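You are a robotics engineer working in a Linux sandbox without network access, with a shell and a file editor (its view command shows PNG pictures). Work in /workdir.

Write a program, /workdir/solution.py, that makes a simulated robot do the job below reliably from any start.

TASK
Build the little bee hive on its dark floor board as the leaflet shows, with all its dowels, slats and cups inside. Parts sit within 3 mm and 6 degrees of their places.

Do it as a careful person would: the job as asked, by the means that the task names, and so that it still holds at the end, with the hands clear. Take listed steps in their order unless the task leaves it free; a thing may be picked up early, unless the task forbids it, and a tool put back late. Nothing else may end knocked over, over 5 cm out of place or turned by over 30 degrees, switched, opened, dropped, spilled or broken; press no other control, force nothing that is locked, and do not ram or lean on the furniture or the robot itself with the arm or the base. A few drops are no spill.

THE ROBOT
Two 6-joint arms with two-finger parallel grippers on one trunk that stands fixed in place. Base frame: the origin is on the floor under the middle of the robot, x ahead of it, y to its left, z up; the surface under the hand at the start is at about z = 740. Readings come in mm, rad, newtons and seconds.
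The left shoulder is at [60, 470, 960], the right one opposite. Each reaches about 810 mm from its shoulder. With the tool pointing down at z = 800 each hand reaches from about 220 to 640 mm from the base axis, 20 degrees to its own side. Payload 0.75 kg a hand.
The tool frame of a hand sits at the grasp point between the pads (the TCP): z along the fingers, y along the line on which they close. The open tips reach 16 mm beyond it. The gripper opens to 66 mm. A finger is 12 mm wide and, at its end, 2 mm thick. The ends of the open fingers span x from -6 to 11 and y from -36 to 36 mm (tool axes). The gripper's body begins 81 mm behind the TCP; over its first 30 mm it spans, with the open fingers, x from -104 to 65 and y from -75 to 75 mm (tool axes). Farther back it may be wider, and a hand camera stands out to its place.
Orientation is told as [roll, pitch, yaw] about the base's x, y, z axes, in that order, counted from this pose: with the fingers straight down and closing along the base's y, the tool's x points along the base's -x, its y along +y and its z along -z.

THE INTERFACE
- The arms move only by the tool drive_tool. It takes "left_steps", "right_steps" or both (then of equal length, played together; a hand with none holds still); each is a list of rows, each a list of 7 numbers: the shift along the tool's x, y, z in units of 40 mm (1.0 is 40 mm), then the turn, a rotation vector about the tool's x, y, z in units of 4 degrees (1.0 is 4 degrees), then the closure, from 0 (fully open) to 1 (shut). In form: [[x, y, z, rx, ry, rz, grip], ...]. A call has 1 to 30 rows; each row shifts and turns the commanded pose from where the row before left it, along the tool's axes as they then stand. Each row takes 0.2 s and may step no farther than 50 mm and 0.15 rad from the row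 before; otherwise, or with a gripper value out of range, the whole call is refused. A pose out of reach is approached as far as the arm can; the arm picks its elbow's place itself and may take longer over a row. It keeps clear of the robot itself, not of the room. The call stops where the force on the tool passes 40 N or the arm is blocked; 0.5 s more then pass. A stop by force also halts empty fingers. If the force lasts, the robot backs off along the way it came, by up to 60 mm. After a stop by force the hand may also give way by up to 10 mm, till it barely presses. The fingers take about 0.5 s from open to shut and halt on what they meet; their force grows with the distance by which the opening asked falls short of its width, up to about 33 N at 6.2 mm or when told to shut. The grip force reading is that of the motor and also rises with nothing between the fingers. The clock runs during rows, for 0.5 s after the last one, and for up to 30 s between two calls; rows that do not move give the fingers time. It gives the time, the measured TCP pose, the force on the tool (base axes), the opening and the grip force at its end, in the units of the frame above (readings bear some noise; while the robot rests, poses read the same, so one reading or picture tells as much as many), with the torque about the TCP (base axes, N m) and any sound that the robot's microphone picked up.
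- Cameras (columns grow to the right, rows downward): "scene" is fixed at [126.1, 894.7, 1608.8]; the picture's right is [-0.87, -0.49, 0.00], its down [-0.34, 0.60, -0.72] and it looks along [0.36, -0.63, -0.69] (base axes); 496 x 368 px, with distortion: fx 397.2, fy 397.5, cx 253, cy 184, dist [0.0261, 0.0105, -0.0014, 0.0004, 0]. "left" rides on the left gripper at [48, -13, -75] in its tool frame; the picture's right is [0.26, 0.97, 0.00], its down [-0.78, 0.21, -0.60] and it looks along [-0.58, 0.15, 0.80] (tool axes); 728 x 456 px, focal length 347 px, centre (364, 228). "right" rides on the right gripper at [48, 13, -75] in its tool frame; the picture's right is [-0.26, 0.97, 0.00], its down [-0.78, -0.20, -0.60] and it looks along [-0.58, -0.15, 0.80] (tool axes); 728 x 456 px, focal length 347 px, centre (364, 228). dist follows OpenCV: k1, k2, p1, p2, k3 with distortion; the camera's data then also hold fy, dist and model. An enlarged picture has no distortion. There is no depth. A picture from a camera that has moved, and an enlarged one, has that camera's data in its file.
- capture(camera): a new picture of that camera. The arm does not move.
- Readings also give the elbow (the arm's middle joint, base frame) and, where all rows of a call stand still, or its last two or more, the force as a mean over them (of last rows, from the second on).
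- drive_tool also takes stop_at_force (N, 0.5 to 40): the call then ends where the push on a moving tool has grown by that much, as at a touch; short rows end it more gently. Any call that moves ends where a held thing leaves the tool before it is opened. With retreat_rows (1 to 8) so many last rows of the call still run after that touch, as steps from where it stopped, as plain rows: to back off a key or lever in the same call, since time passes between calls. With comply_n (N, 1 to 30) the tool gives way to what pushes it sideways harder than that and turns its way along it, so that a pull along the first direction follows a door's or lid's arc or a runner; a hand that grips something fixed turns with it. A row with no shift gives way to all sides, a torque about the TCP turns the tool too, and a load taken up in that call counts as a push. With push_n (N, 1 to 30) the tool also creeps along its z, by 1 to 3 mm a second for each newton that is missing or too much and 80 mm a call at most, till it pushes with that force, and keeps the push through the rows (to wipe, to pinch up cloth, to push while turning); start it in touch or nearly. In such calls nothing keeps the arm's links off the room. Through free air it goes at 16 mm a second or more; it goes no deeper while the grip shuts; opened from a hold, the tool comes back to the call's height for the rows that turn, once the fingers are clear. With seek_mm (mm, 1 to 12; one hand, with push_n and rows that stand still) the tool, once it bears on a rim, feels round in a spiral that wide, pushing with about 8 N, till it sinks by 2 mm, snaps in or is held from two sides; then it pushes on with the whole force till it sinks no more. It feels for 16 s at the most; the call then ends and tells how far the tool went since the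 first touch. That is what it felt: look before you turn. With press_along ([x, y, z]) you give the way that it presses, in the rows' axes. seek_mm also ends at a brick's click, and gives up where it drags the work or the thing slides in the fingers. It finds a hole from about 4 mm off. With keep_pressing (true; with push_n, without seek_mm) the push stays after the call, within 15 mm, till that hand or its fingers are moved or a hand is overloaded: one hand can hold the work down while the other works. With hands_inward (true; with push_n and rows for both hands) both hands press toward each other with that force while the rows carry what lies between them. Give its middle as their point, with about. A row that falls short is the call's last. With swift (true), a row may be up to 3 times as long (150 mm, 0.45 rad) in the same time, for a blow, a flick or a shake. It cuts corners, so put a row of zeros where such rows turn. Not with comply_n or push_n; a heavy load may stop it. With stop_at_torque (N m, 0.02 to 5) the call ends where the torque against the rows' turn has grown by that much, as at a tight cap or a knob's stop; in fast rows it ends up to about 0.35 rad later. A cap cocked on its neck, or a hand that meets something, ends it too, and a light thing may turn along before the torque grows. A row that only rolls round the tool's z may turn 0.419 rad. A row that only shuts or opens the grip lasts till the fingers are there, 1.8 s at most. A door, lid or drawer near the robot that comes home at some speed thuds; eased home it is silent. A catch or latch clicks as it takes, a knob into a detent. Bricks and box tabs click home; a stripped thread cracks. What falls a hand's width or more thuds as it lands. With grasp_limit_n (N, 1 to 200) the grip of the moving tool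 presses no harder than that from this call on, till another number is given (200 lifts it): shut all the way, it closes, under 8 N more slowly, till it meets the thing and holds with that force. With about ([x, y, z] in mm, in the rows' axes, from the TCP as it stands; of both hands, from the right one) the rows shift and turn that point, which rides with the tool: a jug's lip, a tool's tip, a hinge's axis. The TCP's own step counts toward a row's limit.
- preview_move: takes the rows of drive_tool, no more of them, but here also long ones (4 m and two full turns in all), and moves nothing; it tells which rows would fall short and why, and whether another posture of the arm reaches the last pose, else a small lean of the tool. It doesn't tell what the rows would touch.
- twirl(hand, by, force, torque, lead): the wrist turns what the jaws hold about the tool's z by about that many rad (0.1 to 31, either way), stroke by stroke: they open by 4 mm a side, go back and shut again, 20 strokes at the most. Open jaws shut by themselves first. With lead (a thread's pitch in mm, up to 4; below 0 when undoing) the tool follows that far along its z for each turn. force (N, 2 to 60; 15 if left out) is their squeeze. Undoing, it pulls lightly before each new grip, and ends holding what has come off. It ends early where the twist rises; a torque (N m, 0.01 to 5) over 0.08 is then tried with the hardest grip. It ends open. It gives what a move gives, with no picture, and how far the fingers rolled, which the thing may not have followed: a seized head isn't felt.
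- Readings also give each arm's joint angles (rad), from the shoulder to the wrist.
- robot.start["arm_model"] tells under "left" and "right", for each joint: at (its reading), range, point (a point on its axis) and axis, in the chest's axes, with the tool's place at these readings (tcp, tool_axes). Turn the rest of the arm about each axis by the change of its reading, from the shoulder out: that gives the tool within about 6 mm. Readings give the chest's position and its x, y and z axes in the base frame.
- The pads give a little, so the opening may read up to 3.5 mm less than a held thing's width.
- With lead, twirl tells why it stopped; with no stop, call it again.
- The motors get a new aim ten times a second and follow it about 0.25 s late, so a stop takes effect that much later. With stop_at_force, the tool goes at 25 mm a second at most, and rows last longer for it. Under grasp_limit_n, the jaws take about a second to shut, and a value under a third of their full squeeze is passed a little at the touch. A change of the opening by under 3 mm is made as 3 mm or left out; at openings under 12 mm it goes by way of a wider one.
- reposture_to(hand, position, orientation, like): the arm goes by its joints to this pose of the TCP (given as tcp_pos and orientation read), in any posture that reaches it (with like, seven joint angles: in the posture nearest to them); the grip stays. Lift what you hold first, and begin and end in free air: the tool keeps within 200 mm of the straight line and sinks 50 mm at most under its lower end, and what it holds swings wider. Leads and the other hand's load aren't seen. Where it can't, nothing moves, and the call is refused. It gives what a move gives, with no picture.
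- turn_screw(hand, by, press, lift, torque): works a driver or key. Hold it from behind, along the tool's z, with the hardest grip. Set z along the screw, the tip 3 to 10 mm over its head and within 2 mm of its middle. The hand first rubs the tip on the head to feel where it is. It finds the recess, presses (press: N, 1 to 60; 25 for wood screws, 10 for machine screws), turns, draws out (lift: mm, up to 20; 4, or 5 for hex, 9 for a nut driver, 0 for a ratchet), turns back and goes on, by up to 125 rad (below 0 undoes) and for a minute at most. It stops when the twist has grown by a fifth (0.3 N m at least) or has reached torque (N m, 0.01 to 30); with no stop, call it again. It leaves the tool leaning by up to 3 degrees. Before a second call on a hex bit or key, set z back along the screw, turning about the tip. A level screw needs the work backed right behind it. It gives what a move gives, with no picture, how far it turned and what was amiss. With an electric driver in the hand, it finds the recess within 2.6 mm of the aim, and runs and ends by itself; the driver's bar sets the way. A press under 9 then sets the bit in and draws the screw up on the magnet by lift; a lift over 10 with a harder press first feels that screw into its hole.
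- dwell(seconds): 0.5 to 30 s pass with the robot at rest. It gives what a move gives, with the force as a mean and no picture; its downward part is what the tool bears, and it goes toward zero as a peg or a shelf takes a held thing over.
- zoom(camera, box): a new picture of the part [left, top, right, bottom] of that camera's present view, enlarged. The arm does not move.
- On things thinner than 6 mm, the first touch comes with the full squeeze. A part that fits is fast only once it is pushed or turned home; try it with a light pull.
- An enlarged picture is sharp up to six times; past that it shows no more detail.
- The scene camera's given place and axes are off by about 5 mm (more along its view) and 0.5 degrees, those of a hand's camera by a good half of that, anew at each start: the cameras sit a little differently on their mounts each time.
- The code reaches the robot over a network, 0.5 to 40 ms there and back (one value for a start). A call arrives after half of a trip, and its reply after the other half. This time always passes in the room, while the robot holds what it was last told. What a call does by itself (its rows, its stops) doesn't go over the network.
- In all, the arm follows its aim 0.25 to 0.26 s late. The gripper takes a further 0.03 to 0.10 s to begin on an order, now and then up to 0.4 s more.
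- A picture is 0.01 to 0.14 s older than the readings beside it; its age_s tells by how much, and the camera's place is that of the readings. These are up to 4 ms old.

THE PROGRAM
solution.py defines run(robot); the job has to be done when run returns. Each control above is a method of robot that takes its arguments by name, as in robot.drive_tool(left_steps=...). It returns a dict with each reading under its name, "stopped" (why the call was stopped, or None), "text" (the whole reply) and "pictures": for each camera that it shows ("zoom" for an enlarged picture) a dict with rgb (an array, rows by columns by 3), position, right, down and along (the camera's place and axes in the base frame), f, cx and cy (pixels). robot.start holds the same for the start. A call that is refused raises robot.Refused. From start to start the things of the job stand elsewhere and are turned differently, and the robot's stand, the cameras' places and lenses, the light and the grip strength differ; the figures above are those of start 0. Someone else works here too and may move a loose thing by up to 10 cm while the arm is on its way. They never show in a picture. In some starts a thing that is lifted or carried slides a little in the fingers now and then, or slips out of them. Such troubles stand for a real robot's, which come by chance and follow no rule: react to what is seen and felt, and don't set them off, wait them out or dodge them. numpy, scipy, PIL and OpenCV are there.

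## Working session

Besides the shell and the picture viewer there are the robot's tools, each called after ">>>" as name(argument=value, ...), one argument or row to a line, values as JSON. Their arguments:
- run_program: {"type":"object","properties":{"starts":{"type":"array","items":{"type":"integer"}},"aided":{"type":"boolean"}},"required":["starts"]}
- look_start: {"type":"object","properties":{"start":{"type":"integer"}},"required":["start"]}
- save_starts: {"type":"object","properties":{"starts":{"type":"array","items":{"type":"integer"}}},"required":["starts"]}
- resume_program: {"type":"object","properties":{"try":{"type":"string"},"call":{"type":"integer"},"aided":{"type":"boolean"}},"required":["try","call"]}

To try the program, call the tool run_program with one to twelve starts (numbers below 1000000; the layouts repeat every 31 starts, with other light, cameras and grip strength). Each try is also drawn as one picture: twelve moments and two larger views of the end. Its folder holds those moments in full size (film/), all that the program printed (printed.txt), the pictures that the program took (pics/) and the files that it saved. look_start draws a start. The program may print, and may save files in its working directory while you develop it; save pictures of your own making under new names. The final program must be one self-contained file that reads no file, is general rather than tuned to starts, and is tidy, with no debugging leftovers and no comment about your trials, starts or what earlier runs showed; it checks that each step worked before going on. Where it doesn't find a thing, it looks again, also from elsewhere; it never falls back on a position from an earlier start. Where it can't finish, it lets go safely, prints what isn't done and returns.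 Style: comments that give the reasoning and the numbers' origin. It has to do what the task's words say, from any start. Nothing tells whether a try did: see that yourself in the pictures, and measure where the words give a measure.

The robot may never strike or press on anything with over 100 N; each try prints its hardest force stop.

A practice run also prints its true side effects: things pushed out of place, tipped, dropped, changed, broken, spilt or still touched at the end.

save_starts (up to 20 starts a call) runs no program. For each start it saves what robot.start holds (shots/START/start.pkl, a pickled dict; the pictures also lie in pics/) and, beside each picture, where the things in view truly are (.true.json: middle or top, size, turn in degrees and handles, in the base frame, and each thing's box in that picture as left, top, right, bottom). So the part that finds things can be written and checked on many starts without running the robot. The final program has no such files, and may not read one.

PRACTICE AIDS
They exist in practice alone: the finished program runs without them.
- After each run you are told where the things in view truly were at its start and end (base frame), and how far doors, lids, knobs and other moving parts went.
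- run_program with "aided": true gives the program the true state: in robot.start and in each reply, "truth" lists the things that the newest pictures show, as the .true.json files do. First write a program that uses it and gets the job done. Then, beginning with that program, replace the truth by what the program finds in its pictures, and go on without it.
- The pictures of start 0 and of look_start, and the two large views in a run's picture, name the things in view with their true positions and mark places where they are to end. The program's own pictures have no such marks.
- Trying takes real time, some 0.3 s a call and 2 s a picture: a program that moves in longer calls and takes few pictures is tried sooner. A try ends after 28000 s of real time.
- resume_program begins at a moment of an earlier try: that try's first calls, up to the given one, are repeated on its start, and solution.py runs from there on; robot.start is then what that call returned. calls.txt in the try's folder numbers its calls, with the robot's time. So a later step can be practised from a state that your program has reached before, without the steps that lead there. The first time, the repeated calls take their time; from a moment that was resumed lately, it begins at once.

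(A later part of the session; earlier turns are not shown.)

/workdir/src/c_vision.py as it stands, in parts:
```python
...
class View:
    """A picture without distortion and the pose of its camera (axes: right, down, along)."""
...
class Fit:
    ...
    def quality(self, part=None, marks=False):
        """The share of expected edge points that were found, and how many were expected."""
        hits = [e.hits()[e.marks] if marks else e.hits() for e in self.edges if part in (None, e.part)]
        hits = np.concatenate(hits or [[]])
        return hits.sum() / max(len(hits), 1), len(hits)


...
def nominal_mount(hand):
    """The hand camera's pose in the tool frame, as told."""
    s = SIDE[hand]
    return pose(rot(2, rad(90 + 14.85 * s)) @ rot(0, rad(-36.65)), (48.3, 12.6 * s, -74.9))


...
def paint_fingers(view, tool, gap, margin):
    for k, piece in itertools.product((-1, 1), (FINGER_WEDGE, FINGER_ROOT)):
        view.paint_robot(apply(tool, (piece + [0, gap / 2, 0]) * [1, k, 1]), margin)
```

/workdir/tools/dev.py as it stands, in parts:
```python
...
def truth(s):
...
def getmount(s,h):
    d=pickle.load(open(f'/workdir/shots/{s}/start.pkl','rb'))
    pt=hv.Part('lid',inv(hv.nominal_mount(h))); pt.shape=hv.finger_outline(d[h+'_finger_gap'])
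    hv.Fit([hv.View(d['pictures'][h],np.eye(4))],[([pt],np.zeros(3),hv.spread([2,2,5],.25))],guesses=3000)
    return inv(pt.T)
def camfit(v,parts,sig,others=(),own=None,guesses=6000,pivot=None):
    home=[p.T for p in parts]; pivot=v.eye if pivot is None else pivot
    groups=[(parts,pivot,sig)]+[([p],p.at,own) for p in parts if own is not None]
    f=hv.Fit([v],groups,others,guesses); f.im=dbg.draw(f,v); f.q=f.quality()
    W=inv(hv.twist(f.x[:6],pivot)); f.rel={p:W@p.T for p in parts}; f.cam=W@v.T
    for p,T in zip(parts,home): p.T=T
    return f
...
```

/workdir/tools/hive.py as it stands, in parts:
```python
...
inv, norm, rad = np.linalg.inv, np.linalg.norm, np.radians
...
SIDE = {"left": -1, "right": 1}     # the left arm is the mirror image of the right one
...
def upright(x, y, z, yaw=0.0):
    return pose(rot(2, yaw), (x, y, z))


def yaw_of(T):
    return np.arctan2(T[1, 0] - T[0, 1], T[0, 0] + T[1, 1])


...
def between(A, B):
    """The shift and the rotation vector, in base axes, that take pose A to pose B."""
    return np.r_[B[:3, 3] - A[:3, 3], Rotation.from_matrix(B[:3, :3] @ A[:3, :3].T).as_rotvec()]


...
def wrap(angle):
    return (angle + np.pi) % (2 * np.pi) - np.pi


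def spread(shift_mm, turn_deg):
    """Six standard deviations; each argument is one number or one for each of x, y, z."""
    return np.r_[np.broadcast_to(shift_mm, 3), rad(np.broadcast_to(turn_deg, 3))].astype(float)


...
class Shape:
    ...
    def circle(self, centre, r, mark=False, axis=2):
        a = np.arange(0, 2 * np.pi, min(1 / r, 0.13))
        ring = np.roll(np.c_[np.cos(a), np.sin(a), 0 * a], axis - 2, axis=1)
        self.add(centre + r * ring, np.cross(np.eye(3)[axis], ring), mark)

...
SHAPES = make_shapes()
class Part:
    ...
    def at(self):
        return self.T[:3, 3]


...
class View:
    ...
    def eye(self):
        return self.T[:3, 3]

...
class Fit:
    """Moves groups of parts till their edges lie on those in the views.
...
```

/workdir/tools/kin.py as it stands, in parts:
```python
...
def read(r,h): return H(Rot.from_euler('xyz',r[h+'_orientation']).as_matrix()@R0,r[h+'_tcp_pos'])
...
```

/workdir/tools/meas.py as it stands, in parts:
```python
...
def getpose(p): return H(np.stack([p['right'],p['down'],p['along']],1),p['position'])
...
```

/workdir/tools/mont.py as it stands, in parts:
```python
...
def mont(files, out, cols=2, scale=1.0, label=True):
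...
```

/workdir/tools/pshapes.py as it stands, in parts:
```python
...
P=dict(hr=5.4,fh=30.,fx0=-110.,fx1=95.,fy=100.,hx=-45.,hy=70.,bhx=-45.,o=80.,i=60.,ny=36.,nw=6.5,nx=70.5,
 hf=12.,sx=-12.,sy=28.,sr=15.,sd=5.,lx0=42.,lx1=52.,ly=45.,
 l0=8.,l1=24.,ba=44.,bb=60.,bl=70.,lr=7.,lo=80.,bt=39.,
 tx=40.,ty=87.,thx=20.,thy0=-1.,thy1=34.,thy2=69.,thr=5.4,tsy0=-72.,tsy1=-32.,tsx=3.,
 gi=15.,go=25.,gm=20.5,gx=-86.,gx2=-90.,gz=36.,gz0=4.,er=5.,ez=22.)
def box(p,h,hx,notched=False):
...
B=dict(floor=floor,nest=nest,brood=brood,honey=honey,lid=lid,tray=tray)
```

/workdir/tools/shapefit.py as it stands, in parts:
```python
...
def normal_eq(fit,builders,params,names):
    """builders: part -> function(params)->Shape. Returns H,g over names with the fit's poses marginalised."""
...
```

```bash
cd /workdir; sed -i 's/l0=8.,l1=24.,ba=44.,bb=60./l0=8.,l1=23.,ba=42.,bb=58./; s/gi=15.,go=25.,gm=20.5,gx=-86.,gx2=-90.,gz=36.,gz0=4./gi=13.7,go=25.7,gm=20.7,gx=-86.,gx2=-90.,gz=30.,gz0=0./' tools/pshapes.py
cat > tools/tourfit.py <<'EOF'
import sys; sys.path.insert(0,'/workdir/tools')
from dev import *; from pshapes import *
hv.SHAPES.update({k:b(P) for k,b in B.items()})
TRAY={0:(370,315),1:(365,325),3:(420,210),5:(365,275)}
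items=[]; worlds={}
for s in (0,1,3,5):
    log,extra,sz=pickle.load(open(f'/workdir/runs/007_start{s}/log.pkl','rb')); W={p.kind:p for p in truth(s)}
    W['tray']=hv.Part('tray',hv.upright(*TRAY[s],740)); W['floor']=hv.Part('floor',hv.upright(TRAY[s][0]+135,TRAY[s][1]-210,740))
    M={h:getmount(s,h) for h in SIDE}; its=[]
    for i,(h,T,r,p) in enumerate(log):
        tool=getpose(p)@inv(hv.nominal_mount(h)); v=hv.View(p,tool@M[h]); hv.paint_fingers(v,tool,66,4); its.append(dict(s=s,h=h,T=T,r=r,v=v,tool=tool,M=M[h],ok=False))
    # place floor and tray from views fixed on the boxes
    est={'floor':[],'tray':[]}
    for it in its:
        v=it['v']; f=camfit(v,[W[k] for k in('nest','brood','honey')],hv.spread(7,2.5),W.values(),own=hv.spread([.4,.4,0],[0,0,.3]))
        if f.q[0]>.8 and f.q[1]>350:
            old=v.T; v.T=f.cam
            for k in est:
                T0=W[k].T; g=hv.Fit([v],[([W[k]],W[k].at,hv.spread([8,8,.5],[.1,.1,.5]))],W.values(),2000); q=g.quality()
                if q[0]>.6 and q[1]>100: est[k].append([*W[k].at[:2],hv.yaw_of(W[k].T)])
                W[k].T=T0
            v.T=old
    for k in est:
        m=np.median(est[k],0); W[k].T=hv.upright(m[0],m[1],740,m[2]); print(s,k,len(est[k]),m)
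    for rnd in range(2):
        rel={k:[] for k in W}
        for it in its:
            v=it['v']; f=camfit(v,list(W.values()),hv.spread(7,2.5) if not it['ok'] else hv.spread(1,.3),own=hv.spread([.7,.7,0],[0,0,.4]),guesses=0 if it['ok'] else 8000); it['q']=f.q
            if f.q[0]>.65 and f.q[1]>150:
                it['ok']=True; v.T=f.cam
                for k in W:
                    if f.quality(W[k])[1]>80: rel[k].append([*f.rel[W[k]][:2,3],hv.wrap(hv.yaw_of(f.rel[W[k]])-hv.yaw_of(W[k].T))])
        for k in W:
            if rel[k]: m=np.median(rel[k],0); W[k].T=hv.upright(m[0],m[1],740,m[2]+hv.yaw_of(W[k].T))
    print(s,sum(it['ok'] for it in its),len(its),np.round(np.percentile([it['q'][0] for it in its],[0,10,50,90]),2))
    items+=its; worlds[s]=W
names=[k for k in P if k not in('gz0','bt')]
for rnd in range(5):
    Hs=np.eye(len(names))*1.; gs=np.zeros(len(names))
    for W in worlds.values():
        for k,p in W.items(): p.shape=B[k](P)
    cache={}
    def cb(k):
        def b(q):
            key=(k,tuple(q.values()))
            if key not in cache: cache[key]=B[k](q)
            return cache[key]
        return b
    for it in items[rnd%2::2]:
        if not it['ok']: continue
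        W=worlds[it['s']]; home={p:p.T for p in W.values()}; v=it['v']; parts=list(W.values())
        f=hv.Fit([v],[(parts,v.eye,hv.spread(1,.3))]+[([p],p.at,hv.spread([.5,.5,0],[0,0,.2])) for p in parts])
        a,b=shapefit.normal_eq(f,{p:cb(k) for k,p in W.items()},P,names); Hs+=a; gs+=b
        for p in home: p.T=home[p]
    d=np.linalg.solve(Hs,gs)
    for k,nm in enumerate(names): P[nm]+=np.clip(d[k],-1.5,1.5)
    print(rnd,' '.join(f'{k}={v:.2f}' for k,v in P.items()) if rnd>2 else '')
for it in items:
    if it['ok']:
        W=worlds[it['s']]; f=camfit(it['v'],list(W.values()),hv.spread(2,.5),guesses=0); it['cam']=f.cam; it['cov']=f.covariance; it['q']=f.q; it['eye']=it['v'].eye
    del it['v']
pickle.dump((items,{s:{k:p.T for k,p in W.items()} for s,W in worlds.items()},P),open('/workdir/view/tour.pkl','wb'))
EOF
time python3 tools/tourfit.py
```

```text
0 floor 5 [500.118 119.72    0.001]
0 tray 1 [364.074 321.768   0.002]
0 84 84 [0.66 0.73 0.79 0.86]
1 floor 17 [500.325 120.073   0.   ]
1 tray 6 [364.864 326.863  -0.004]
1 84 84 [0.76 0.8  0.86 0.94]
3 floor 11 [549.792  19.922  -0.001]
3 tray 4 [415.428 224.487  -0.001]
3 84 84 [0.74 0.79 0.84 0.9 ]
5 floor 7 [500.046  69.844  -0.   ]
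5 tray 3 [364.938 275.469  -0.001]
5 83 84 [0.22 0.78 0.86 0.91]
0 
1 
2 
3 hr=5.03 fh=29.64 fx0=-110.05 fx1=95.03 fy=100.35 hx=-45.00 hy=70.10 bhx=-44.99 o=80.12 i=59.94 ny=36.02 nw=6.42 nx=70.65 hf=11.63 sx=-12.19 sy=27.06 sr=15.06 sd=5.00 lx0=42.58 lx1=51.81 ly=44.88 l0=6.53 l1=22.09 ba=41.48 bb=58.39 bl=69.42 lr=7.59 lo=79.82 bt=39.00 tx=40.22 ty=89.75 thx=20.02 thy0=-0.72 thy1=35.12 thy2=70.94 thr=4.96 tsy0=-74.52 tsy1=-34.70 tsx=2.69 gi=13.72 go=26.30 gm=20.26 gx=-86.10 gx2=-90.13 gz=30.17 gz0=0.00 er=4.23 ez=21.52
4 hr=5.05 fh=29.65 fx0=-110.04 fx1=95.11 fy=100.42 hx=-45.01 hy=70.16 bhx=-44.95 o=80.11 i=59.93 ny=36.03 nw=6.43 nx=70.66 hf=11.71 sx=-12.23 sy=27.02 sr=15.05 sd=5.00 lx0=42.50 lx1=51.80 ly=44.85 l0=6.35 l1=21.97 ba=41.47 bb=58.40 bl=69.45 lr=7.50 lo=79.84 bt=39.00 tx=40.16 ty=89.61 thx=19.97 thy0=-0.70 thy1=35.10 thy2=70.95 thr=4.85 tsy0=-74.56 tsy1=-34.51 tsx=2.75 gi=13.68 go=26.35 gm=20.29 gx=-86.09 gx2=-90.11 gz=30.18 gz0=0.00 er=4.16 ez=21.57
real	3m13.075s
user	5m21.368s
sys	0m2.372s
```

```bash
cd /workdir; export OMP_NUM_THREADS=1; cat > tools/armfit.py <<'EOF'
import sys; sys.path.insert(0,'/workdir/tools')
from dev import *
items,worlds,P=pickle.load(open('/workdir/view/tour.pkl','rb'))
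items=[it for it in items if it['ok'] and it['q'][0]>.7]
def chain(h,q):
    s=SIDE[h]; p0=np.array([60,-470.*s,960]); R1=Rz(s*q[0]); R2=R1@Ry(q[1]); p1=p0+R2@[59.55,0,300]; R3=R2@Ry(q[2]); p2=p1+R3@[0,0,300.]
    R4=R3@Rz(s*q[3]); R5=R4@Ry(q[4]); R6=R5@Rz(s*q[5])
    ax=[s*R1[:,2],R2[:,1],R3[:,1],s*R4[:,2],R5[:,1],s*R6[:,2]]; pt=[p0,p0,p1,p2,p2,p2]
    masses=[(1,.8,p0+R2@[12,0,206]),(2,.32,p1+R3@[0,0,105]),(3,.41,p1+R3@[0,0,250]),(4,.12,p2+R5@[0,0,40]),(5,.65,p2+R6@[-10,0,70])]
    tau=np.array([sum(np.cross(c-pt[j],[0,0,-9.81e-3*m])@ax[j] for k,m,c in masses if k>=j) for j in range(6)])
    return np.array(ax),np.array(pt),tau
for it in items:
    h=it['h']; it['true']=it['cam']@inv(it['M']); it['read']=read(it['r'],h); it['qr']=ik(h,it['read']); it['qt']=ik(h,it['true']); it['qc']=ik(h,it['T']); it['qtold']=ik(h,it['tool'])
    it['tau']=chain(h,it['qr'])[2]
items=[it for it in items if it['qt'] is not None]
EOF
python3 - <<'EOF'
import sys; sys.path.insert(0,'tools')
from armfit import *
import matplotlib
EOF
python3 - <<'EOF'
import sys; sys.path.insert(0,'tools')
from armfit import *
for s in (0,1,3,5):
  for h in SIDE:
    I=[it for it in items if it['s']==s and it['h']==h]
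    D=np.degrees([it['qt']-it['qr'] for it in I]); E=np.array([hv.between(it['read'],it['true']) for it in I]); E[:,3:]=np.degrees(E[:,3:])
    print(s,h,len(I),'dq',np.median(D,0).round(1),D.std(0).round(2),'pose',E.mean(0).round(1),E.std(0).round(1))
# scatter plots by hand
def plot(x,y,c,t):
    im=np.full((260,300,3),255,np.uint8); x0,x1=np.percentile(x,[0,100]); y0,y1=np.percentile(y,[1,99])+[-.2,.2]
    for a,b,k in zip(x,y,c): cv2.circle(im,(int(10+280*(a-x0)/(x1-x0+1e-9)),int(250-240*(b-y0)/(y1-y0))),2,[(255,0,0),(0,150,0),(0,0,255),(0,0,0),(255,0,255),(0,180,220),(200,200,0),(120,120,120)][k],-1)
    cv2.putText(im,f'{t} x {x0:.2f}..{x1:.2f} y {y0:.1f}..{y1:.1f}',(2,12),0,.4,(0,0,0),1); cv2.rectangle(im,(0,0),(299,259),(0,0,0)); return im
D=np.degrees([it['qt']-it['qr'] for it in items]); L=np.degrees([it['qr']-it['qc'] for it in items]); tau=np.array([it['tau'] for it in items]); c=np.array([[0,1,3,5].index(it['s'])*2+(it['h']=='right') for it in items])
Dc=D.copy()
for k in range(8): Dc[c==k]-=np.median(D[c==k],0)
Q=np.array([it['qr'] for it in items])
mont([plot(tau[:,j],Dc[:,j],c,f'dq{j}/tau') for j in range(6)]+[plot(L[:,j],Dc[:,j],c,f'dq{j}/lag') for j in range(6)]+[plot(Q[:,j],Dc[:,j],c,f'dq{j}/q') for j in range(6)]+[plot(tau[:,j] if j else Q[:,0],L[:,j],c,f'lag{j}/tau') for j in range(6)],'view/a.png',6)
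EOF
```

```text
0 left 41 dq [ 1.1 -1.   1.5 -2.3 -2.2 -1.4] [0.26 0.39 0.57 0.21 0.41 0.38] pose [-1.6 -2.2 -0.6  1.7 -2.1 -2.9] [2.1 2.9 1.8 1.1 0.9 0.5]
0 right 42 dq [ 1.4 -0.2  0.6 -3.1 -1.7 -0. ] [0.11 0.39 0.58 0.42 0.43 0.49] pose [-3.9  6.9  0.1 -1.2 -2.6  2.8] [4.1 2.9 2.  0.7 0.6 0.9]
1 left 42 dq [-1.8  0.5 -0.8  3.6  1.6  3.7] [0.28 0.43 0.53 0.41 0.39 0.51] pose [ 0.6  3.4  0.3 -2.8  2.5  6.4] [2.  2.8 2.2 1.  1.  0.6]
1 right 42 dq [ 0.7 -1.   1.7 -0.5 -3.   0.9] [0.2  0.56 1.05 0.32 0.63 0.57] pose [-2.3  5.2  2.5  1.  -1.7 -0.1] [2.7 3.6 1.5 0.9 0.6 0.7]
3 left 42 dq [-0.8  1.9 -2.9  0.8  4.4 -3.2] [0.33 0.68 1.42 0.45 0.81 0.73] pose [ 1.1  5.2 -2.4  1.2  2.5 -2.2] [1.9 4.4 1.8 1.3 0.8 0.9]
3 right 42 dq [ 0.1 -0.6  0.9  0.4 -1.1 -3. ] [0.16 0.49 0.94 0.3  0.53 0.56] pose [-2.1  1.9  0.4  0.  -0.8  2.7] [1.4 1.2 0.6 0.6 0.8 0.3]
5 left 41 dq [ 1.5 -2.9  4.9 -1.1 -7.6 -1. ] [0.97 1.68 3.45 0.46 2.08 1.33] pose [-5.3 -8.2  0.3 -1.1 -4.5 -2.8] [4.8 9.6 3.5 2.8 1.8 1.4]
5 right 42 dq [-1.7  0.8 -1.4  3.1  2.7  3.3] [0.29 0.66 1.2  0.77 0.69 0.98] pose [ 3.8 -6.7 -0.6  1.9  3.9 -5.6] [2.1 3.8 2.8 1.1 0.8 0.7]Traceback (most recent call last):
  File "<stdin>", line 3, in <module>
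ModuleNotFoundError: No module named 'matplotlib'
```

View /workdir/view/a.png

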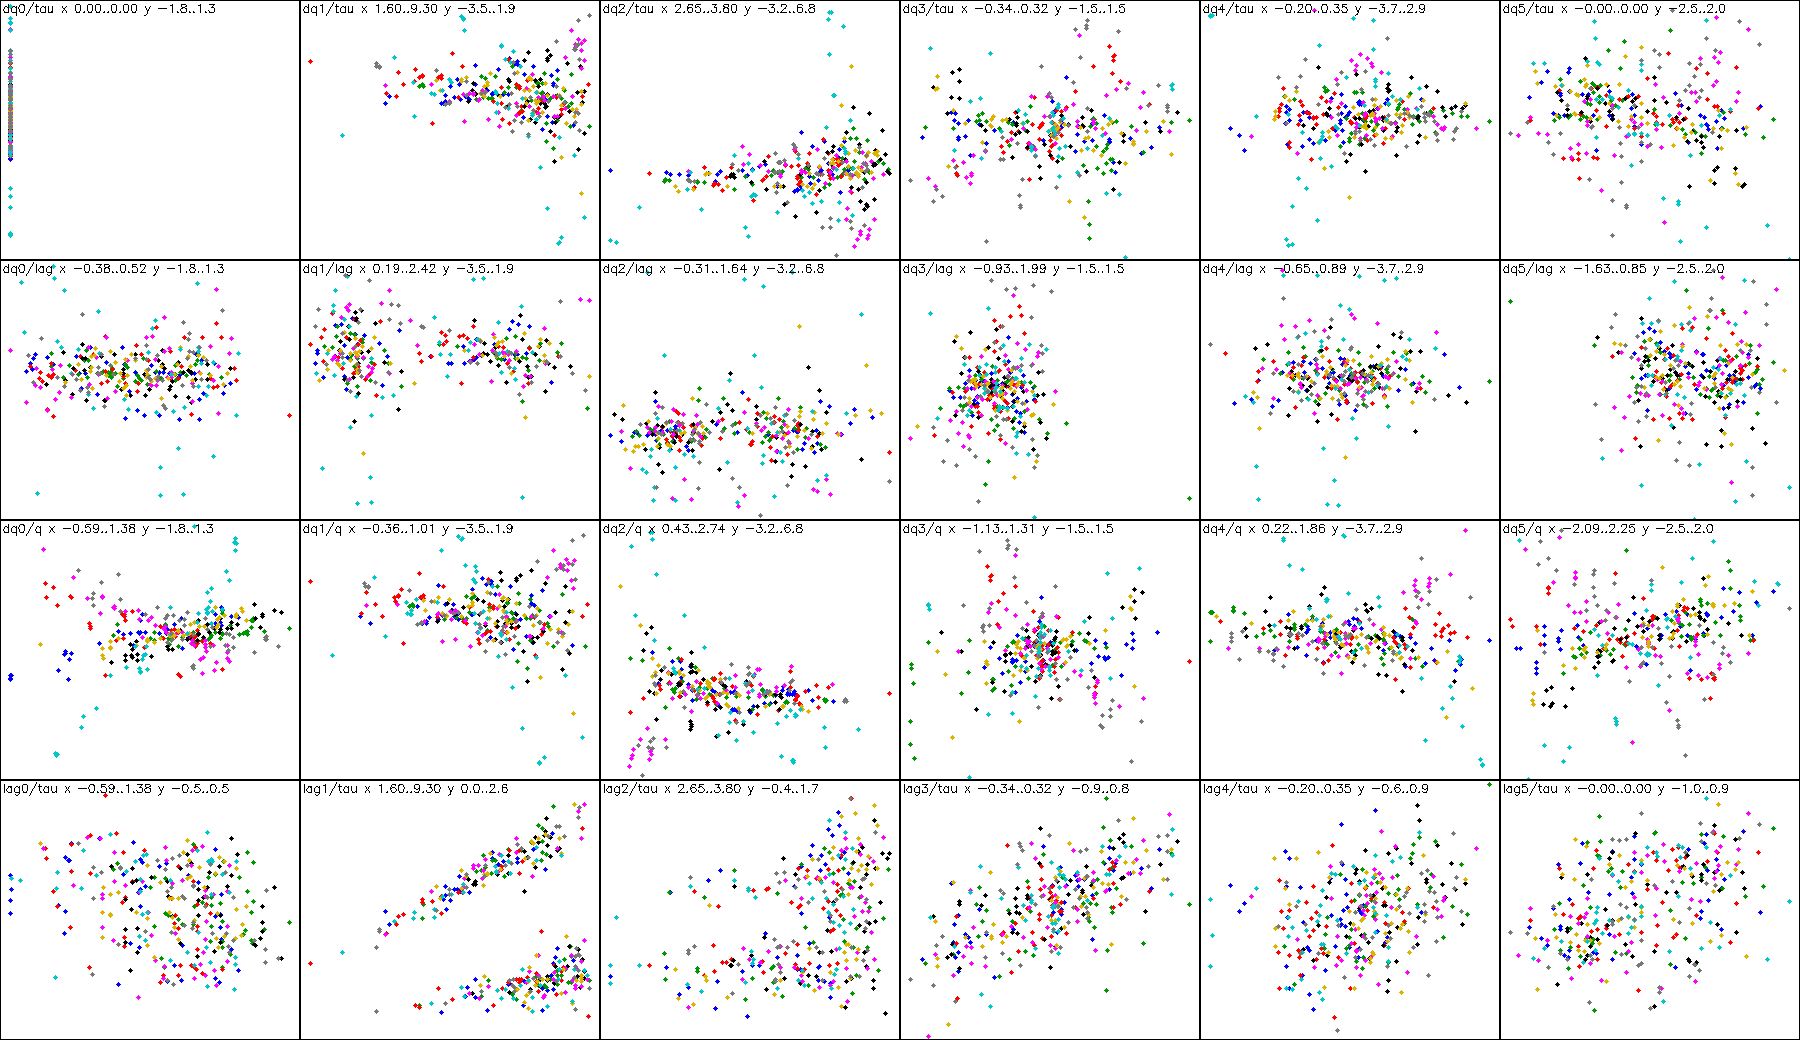

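```bash
cd /workdir && ls -la . src tools runs view | head -120 && cat src/a_base.py src/b_shapes.py
```

```text
.:
total 40
drwxr-xr-x  9 agent agent 4096 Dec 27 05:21 .
drwxr-xr-x 22 root  root  4096 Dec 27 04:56 ..
drwxr-xr-x  2 agent agent 4096 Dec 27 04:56 pics
drwxr-xr-x 14 agent agent 4096 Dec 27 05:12 runs
drwxr-xr-x 22 agent agent 4096 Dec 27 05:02 shots
-rw-r--r--  1 agent agent 2856 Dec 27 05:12 solution.py
drwxr-xr-x  2 agent agent 4096 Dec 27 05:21 src
drwxr-xr-x  3 agent agent 4096 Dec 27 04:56 start0
drwxr-xr-x  3 agent agent 4096 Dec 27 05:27 tools
drwxr-xr-x  2 agent agent 4096 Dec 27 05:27 view

runs:
total 56
drwxr-xr-x 14 agent agent 4096 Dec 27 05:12 .
drwxr-xr-x  9 agent agent 4096 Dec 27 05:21 ..
drwxr-xr-x  3 agent agent 4096 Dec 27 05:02 002_start1
drwxr-xr-x  4 agent agent 4096 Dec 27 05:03 003_start0
drwxr-xr-x  4 agent agent 4096 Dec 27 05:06 004_start0
drwxr-xr-x  4 agent agent 4096 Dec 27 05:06 004_start1
drwxr-xr-x  4 agent agent 4096 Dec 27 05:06 004_start2
drwxr-xr-x  4 agent agent 4096 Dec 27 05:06 004_start3
drwxr-xr-x  4 agent agent 4096 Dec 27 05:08 005_start0
drwxr-xr-x  4 agent agent 4096 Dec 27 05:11 006_start0
drwxr-xr-x  4 agent agent 4096 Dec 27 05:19 007_start0
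drwxr-xr-x  4 agent agent 4096 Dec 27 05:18 007_start1
drwxr-xr-x  4 agent agent 4096 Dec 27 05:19 007_start3
drwxr-xr-x  4 agent agent 4096 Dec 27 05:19 007_start5

src:
total 36
drwxr-xr-x 2 agent agent  4096 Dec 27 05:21 .
drwxr-xr-x 9 agent agent  4096 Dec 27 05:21 ..
-rw-r--r-- 1 agent agent  2635 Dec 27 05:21 a_base.py
-rw-r--r-- 1 agent agent  6703 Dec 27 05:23 b_shapes.py
-rw-r--r-- 1 agent agent 12577 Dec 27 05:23 c_vision.py

tools:
total 80
drwxr-xr-x 3 agent agent  4096 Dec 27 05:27 .
drwxr-xr-x 9 agent agent  4096 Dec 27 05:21 ..
drwxr-xr-x 2 agent agent  4096 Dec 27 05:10 __pycache__
-rw-r--r-- 1 agent agent  1056 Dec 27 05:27 armfit.py
-rw-r--r-- 1 agent agent   144 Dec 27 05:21 build.py
-rw-r--r-- 1 agent agent   876 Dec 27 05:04 cam.py
-rw-r--r-- 1 agent agent   485 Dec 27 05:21 dbg.py
-rw-r--r-- 1 agent agent  1587 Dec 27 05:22 dev.py
-rw-r--r-- 1 agent agent 21915 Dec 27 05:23 hive.py
-rw-r--r-- 1 agent agent  1883 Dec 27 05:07 kin.py
-rw-r--r-- 1 agent agent  1399 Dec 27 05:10 meas.py
-rw-r--r-- 1 agent agent   816 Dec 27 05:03 mont.py
-rw-r--r-- 1 agent agent  2188 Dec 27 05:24 pshapes.py
-rw-r--r-- 1 agent agent  1422 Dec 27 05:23 shapefit.py
-rw-r--r-- 1 agent agent  3481 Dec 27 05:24 tourfit.py

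view:
total 5136
drwxr-xr-x 2 agent agent    4096 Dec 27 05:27 .
drwxr-xr-x 9 agent agent    4096 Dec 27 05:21 ..
-rw-r--r-- 1 agent agent  197195 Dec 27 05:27 a.png
-rw-r--r-- 1 agent agent 2147237 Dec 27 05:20 b.png
-rw-r--r-- 1 agent agent 1966934 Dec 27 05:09 c.png
-rw-r--r-- 1 agent agent  926969 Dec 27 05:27 tour.pkl
"""Builds the little bee hive in the order of its leaflet.

Units are mm, rad and N.  A pose is a 4 x 4 matrix in the base frame.
"""
import itertools

import cv2
import numpy as np
from scipy.spatial.transform import Rotation

cv2.setNumThreads(1)
inv, norm, rad = np.linalg.inv, np.linalg.norm, np.radians

TABLE = 740.0                       # height of the table, from the task
UP = np.array([0.0, 0.0, 1.0])
HANDS = ("left", "right")
SIDE = {"left": -1, "right": 1}     # the left arm is the mirror image of the right one


# ---------------------------------------------------------------------------------------------
# Poses
# ---------------------------------------------------------------------------------------------

def rot(axis, angle):
    """Rotation about the x, y or z axis (0, 1, 2); the angle may be an array."""
    angle = np.asarray(angle, float)
    i, j = (axis + 1) % 3, (axis + 2) % 3
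    R = np.zeros(angle.shape + (3, 3))
    R[..., axis, axis] = 1
    R[..., i, i] = R[..., j, j] = np.cos(angle)
    R[..., j, i] = np.sin(angle)
    R[..., i, j] = -R[..., j, i]
    return R


def pose(R=np.eye(3), p=(0, 0, 0)):
    R, p = np.asarray(R, float), np.asarray(p, float)
    T = np.zeros(np.broadcast_shapes(R.shape[:-2], p.shape[:-1]) + (4, 4))
    T[..., :3, :3], T[..., :3, 3], T[..., 3, 3] = R, p, 1
    return T


def shift(x=0.0, y=0.0, z=0.0):
    return pose(p=(x, y, z))


def upright(x, y, z, yaw=0.0):
    return pose(rot(2, yaw), (x, y, z))


def yaw_of(T):
    return np.arctan2(T[1, 0] - T[0, 1], T[0, 0] + T[1, 1])


def lean_of(T):
    return np.arccos(np.clip(T[2, 2], -1, 1))


def apply(T, points):
    return np.asarray(points, float) @ np.swapaxes(T[..., :3, :3], -1, -2) + (
        T[:3, 3] if T.ndim == 2 else T[..., None, :3, 3])


def twist(x, pivot=(0, 0, 0)):
    """The motion that turns by the rotation vector x[3:] about the pivot and shifts it by x[:3]."""
    x = np.asarray(x, float)
    R = Rotation.from_rotvec(x[..., 3:]).as_matrix()
    return pose(R, x[..., :3] + pivot - R @ np.asarray(pivot, float))


def between(A, B):
    """The shift and the rotation vector, in base axes, that take pose A to pose B."""
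    return np.r_[B[:3, 3] - A[:3, 3], Rotation.from_matrix(B[:3, :3] @ A[:3, :3].T).as_rotvec()]


def blend(A, B, s):
    return twist(between(A, B) * s, A[:3, 3]) @ A


def wrap(angle):
    return (angle + np.pi) % (2 * np.pi) - np.pi


def spread(shift_mm, turn_deg):
    """Six standard deviations; each argument is one number or one for each of x, y, z."""
    return np.r_[np.broadcast_to(shift_mm, 3), rad(np.broadcast_to(turn_deg, 3))].astype(float)


# ---------------------------------------------------------------------------------------------
# The parts.  Each part's frame is as it sits in the finished hive: the origin is under its
# middle, x points to the back, z up.  Sizes were measured in enlarged pictures.
# ---------------------------------------------------------------------------------------------

class Shape:
    """A part's sharp edges (as points 1 mm apart) and its bulk (blocks and upright cylinders)."""

    def __init__(self):
        self.points, self.tangents = np.zeros((0, 3)), np.zeros((0, 3))
        self.marks = np.zeros(0, bool)      # edges that tell the part's front from its other sides
        self.small = np.zeros(0, bool)      # holes, notches and the like
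        self.blocks, self.barrels, self.outlined = np.zeros((0, 2, 3)), [], []

    def add(self, points, tangents, mark):
        self.points = np.vstack([self.points, points])
        self.tangents = np.vstack([self.tangents, np.broadcast_to(tangents, points.shape)])
        self.marks = np.r_[self.marks, np.full(len(points), mark)]
        self.small = np.r_[self.small, np.full(len(points), len(points) < 50)]

    def line(self, a, b, mark=False):
        a, b = np.array(a, float), np.array(b, float)
        length = norm(b - a)
        along = np.arange(1.0, length - 0.9)            # corners are rounded: leave them out
        self.add(a + along[:, None] * (b - a) / length, (b - a) / length, mark)

    def outline(self, corners, z, mark=False):
        for a, b in zip(corners, corners[1:] + corners[:1]):
            self.line((*a, z), (*b, z), mark)

    def rect(self, x0, x1, y0, y1, z, mark=False):
        self.outline([(x0, y0), (x1, y0), (x1, y1), (x0, y1)], z, mark)

    def circle(self, centre, r, mark=False, axis=2):
        a = np.arange(0, 2 * np.pi, min(1 / r, 0.13))
        ring = np.roll(np.c_[np.cos(a), np.sin(a), 0 * a], axis - 2, axis=1)
        self.add(centre + r * ring, np.cross(np.eye(3)[axis], ring), mark)

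    def bulk(self, x0, x1, y0, y1, z0, z1):
        self.blocks = np.concatenate([self.blocks, [np.sort([(x0, y0, z0), (x1, y1, z1)], 0)]])

    def wires(self, x0, x1, y0, y1, z0, z1, mark=False):
        self.rect(x0, x1, y0, y1, z0, mark)
        self.rect(x0, x1, y0, y1, z1, mark)
        for x, y in itertools.product((x0, x1), (y0, y1)):
            self.line((x, y, z0), (x, y, z1), mark)

    def block(self, *sides, mark=False):
        self.bulk(*sides)
        self.wires(*sides, mark=mark)
        return self

    def barrel(self, r, z0, z1, rims=(), outlined=True):
        self.barrels.append((r, z0, z1))
        if outlined:
            self.outlined.append((r, z0, z1))
        for z, radius in rims:
            self.circle((0, 0, z), radius)
        return self

    def edges(self, eye):
        """Points and tangents of all edges, with the outlines of round things as seen from eye."""
        points, tangents = [self.points], [self.tangents]
        for r, z0, z1 in self.outlined:
            z = np.arange(z0 + 0.5, z1, 0.7)
            half = np.arccos(min(r / max(norm(eye[:2]), 1e-6), 1))
            for a in np.arctan2(eye[1], eye[0]) + np.array([-half, half]):
                points.append(np.c_[r * np.cos(a) + 0 * z, r * np.sin(a) + 0 * z, z])
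                tangents.append(np.tile(UP, (len(z), 1)))
        extra = (0, sum(map(len, points[1:])))
        return (np.vstack(points), np.vstack(tangents), np.pad(self.marks, extra),
                np.pad(self.small, extra, constant_values=True))

    def hides(self, points, eye, slack=0.35):
        """Which points have this shape between them and the eye (all in the shape's frame)."""
        ray = eye - points
        ray[np.abs(ray) < 1e-9] = 1e-9
        hidden = np.zeros(len(points), bool)
        if len(self.blocks):
            sides = self.blocks + np.array([slack, -slack])[:, None]
            t = (sides[:, :, None] - points) / ray
            enter, leave = t.min(1).max(-1), t.max(1).min(-1)
            hidden |= (np.maximum(enter, 0) < np.minimum(leave, 1)).any(0)
        for r, z0, z1 in self.barrels:
            t = np.clip((np.array([[z0 + slack], [z1 - slack]]) - points[:, 2]) / ray[:, 2], 0, 1)
            nearest = -(points[:, :2] * ray[:, :2]).sum(1) / (ray[:, :2] ** 2).sum(1)
            nearest = np.clip(nearest, t.min(0), t.max(0))
            hidden |= (t[0] != t[1]) & (norm(points[:, :2] + nearest[:, None] * ray[:, :2], axis=1) < r - slack)
        return hidden

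    def distance(self, points):
        """How far points lie outside the bulk (below 0: inside)."""
        d = np.full(points.shape[:-1], np.inf)
        for low, high in self.blocks:
            e = np.maximum(low - points, points - high)
            d = np.minimum(d, norm(np.maximum(e, 0), axis=-1) + np.minimum(e.max(-1), 0))
        for r, z0, z1 in self.barrels:
            a, b = norm(points[..., :2], axis=-1) - r, np.maximum(z0 - points[..., 2], points[..., 2] - z1)
            d = np.minimum(d, np.hypot(np.maximum(a, 0), np.maximum(b, 0)) + np.minimum(np.maximum(a, b), 0))
        return d


HOLE_R = 5.4
FLOOR_H, NEST_H, BROOD_H, HONEY_H = 22.0, 60.0, 50.0, 45.0
FLOOR_HOLES = [(-45, 70), (-45, -70)]
NEST_HOLES = [(-45, 70), (-45, -70)]
BROOD_HOLES = [(-45, 70), (-45, -70)]
NOTCHES = (-36, 0, 36)
CUP_SEATS = [(-10, 28), (-10, -28)]
HONEY_FLOOR = 12.0


def box_shape(height, holes, notched=False):
    """A frame, 160 mm square, of 20 mm walls."""
    s = Shape()
    s.wires(-80, 80, -80, 80, 0, height)
    for k in (-1, 1):
        s.bulk(60 * k, 80 * k, -80, 80, 0, height)
        s.bulk(-80, 80, 60 * k, 80 * k, 0, height)
    wall = [(60, -60)]
    for y in NOTCHES if notched else ():
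        wall += [(60, y - 6.5), (70.5, y - 6.5), (70.5, y + 6.5), (60, y + 6.5)]
    wall.append((60, 60))
    s.outline(wall + [(-x, -y) for x, y in wall], height)
    for x, y in holes:
        s.circle((x, y, height), HOLE_R, mark=True)
    return s


def make_shapes():
    floor = Shape().block(-105, 105, -100, 100, 0, FLOOR_H)
    for x, y in FLOOR_HOLES:
        floor.circle((x, y, FLOOR_H), HOLE_R, mark=True)
    nest = box_shape(NEST_H, NEST_HOLES, notched=True)
    nest.rect(-60, 60, -60, 60, 0)
    brood = box_shape(BROOD_H, BROOD_HOLES)
    brood.rect(-60, 60, -60, 60, 0)
    honey = box_shape(HONEY_H, [])
    honey.bulk(-60, 60, -60, 60, 0, HONEY_FLOOR)
    lid = Shape().block(-80, 80, -80, 80, 0, 15)
    return dict(floor=floor, nest=nest, brood=brood, honey=honey, lid=lid)


SHAPES = make_shapes()


class Part:
    def __init__(self, kind, T):
        self.kind, self.shape, self.T = kind, SHAPES[kind], T

    @property
    def at(self):
        return self.T[:3, 3]
```

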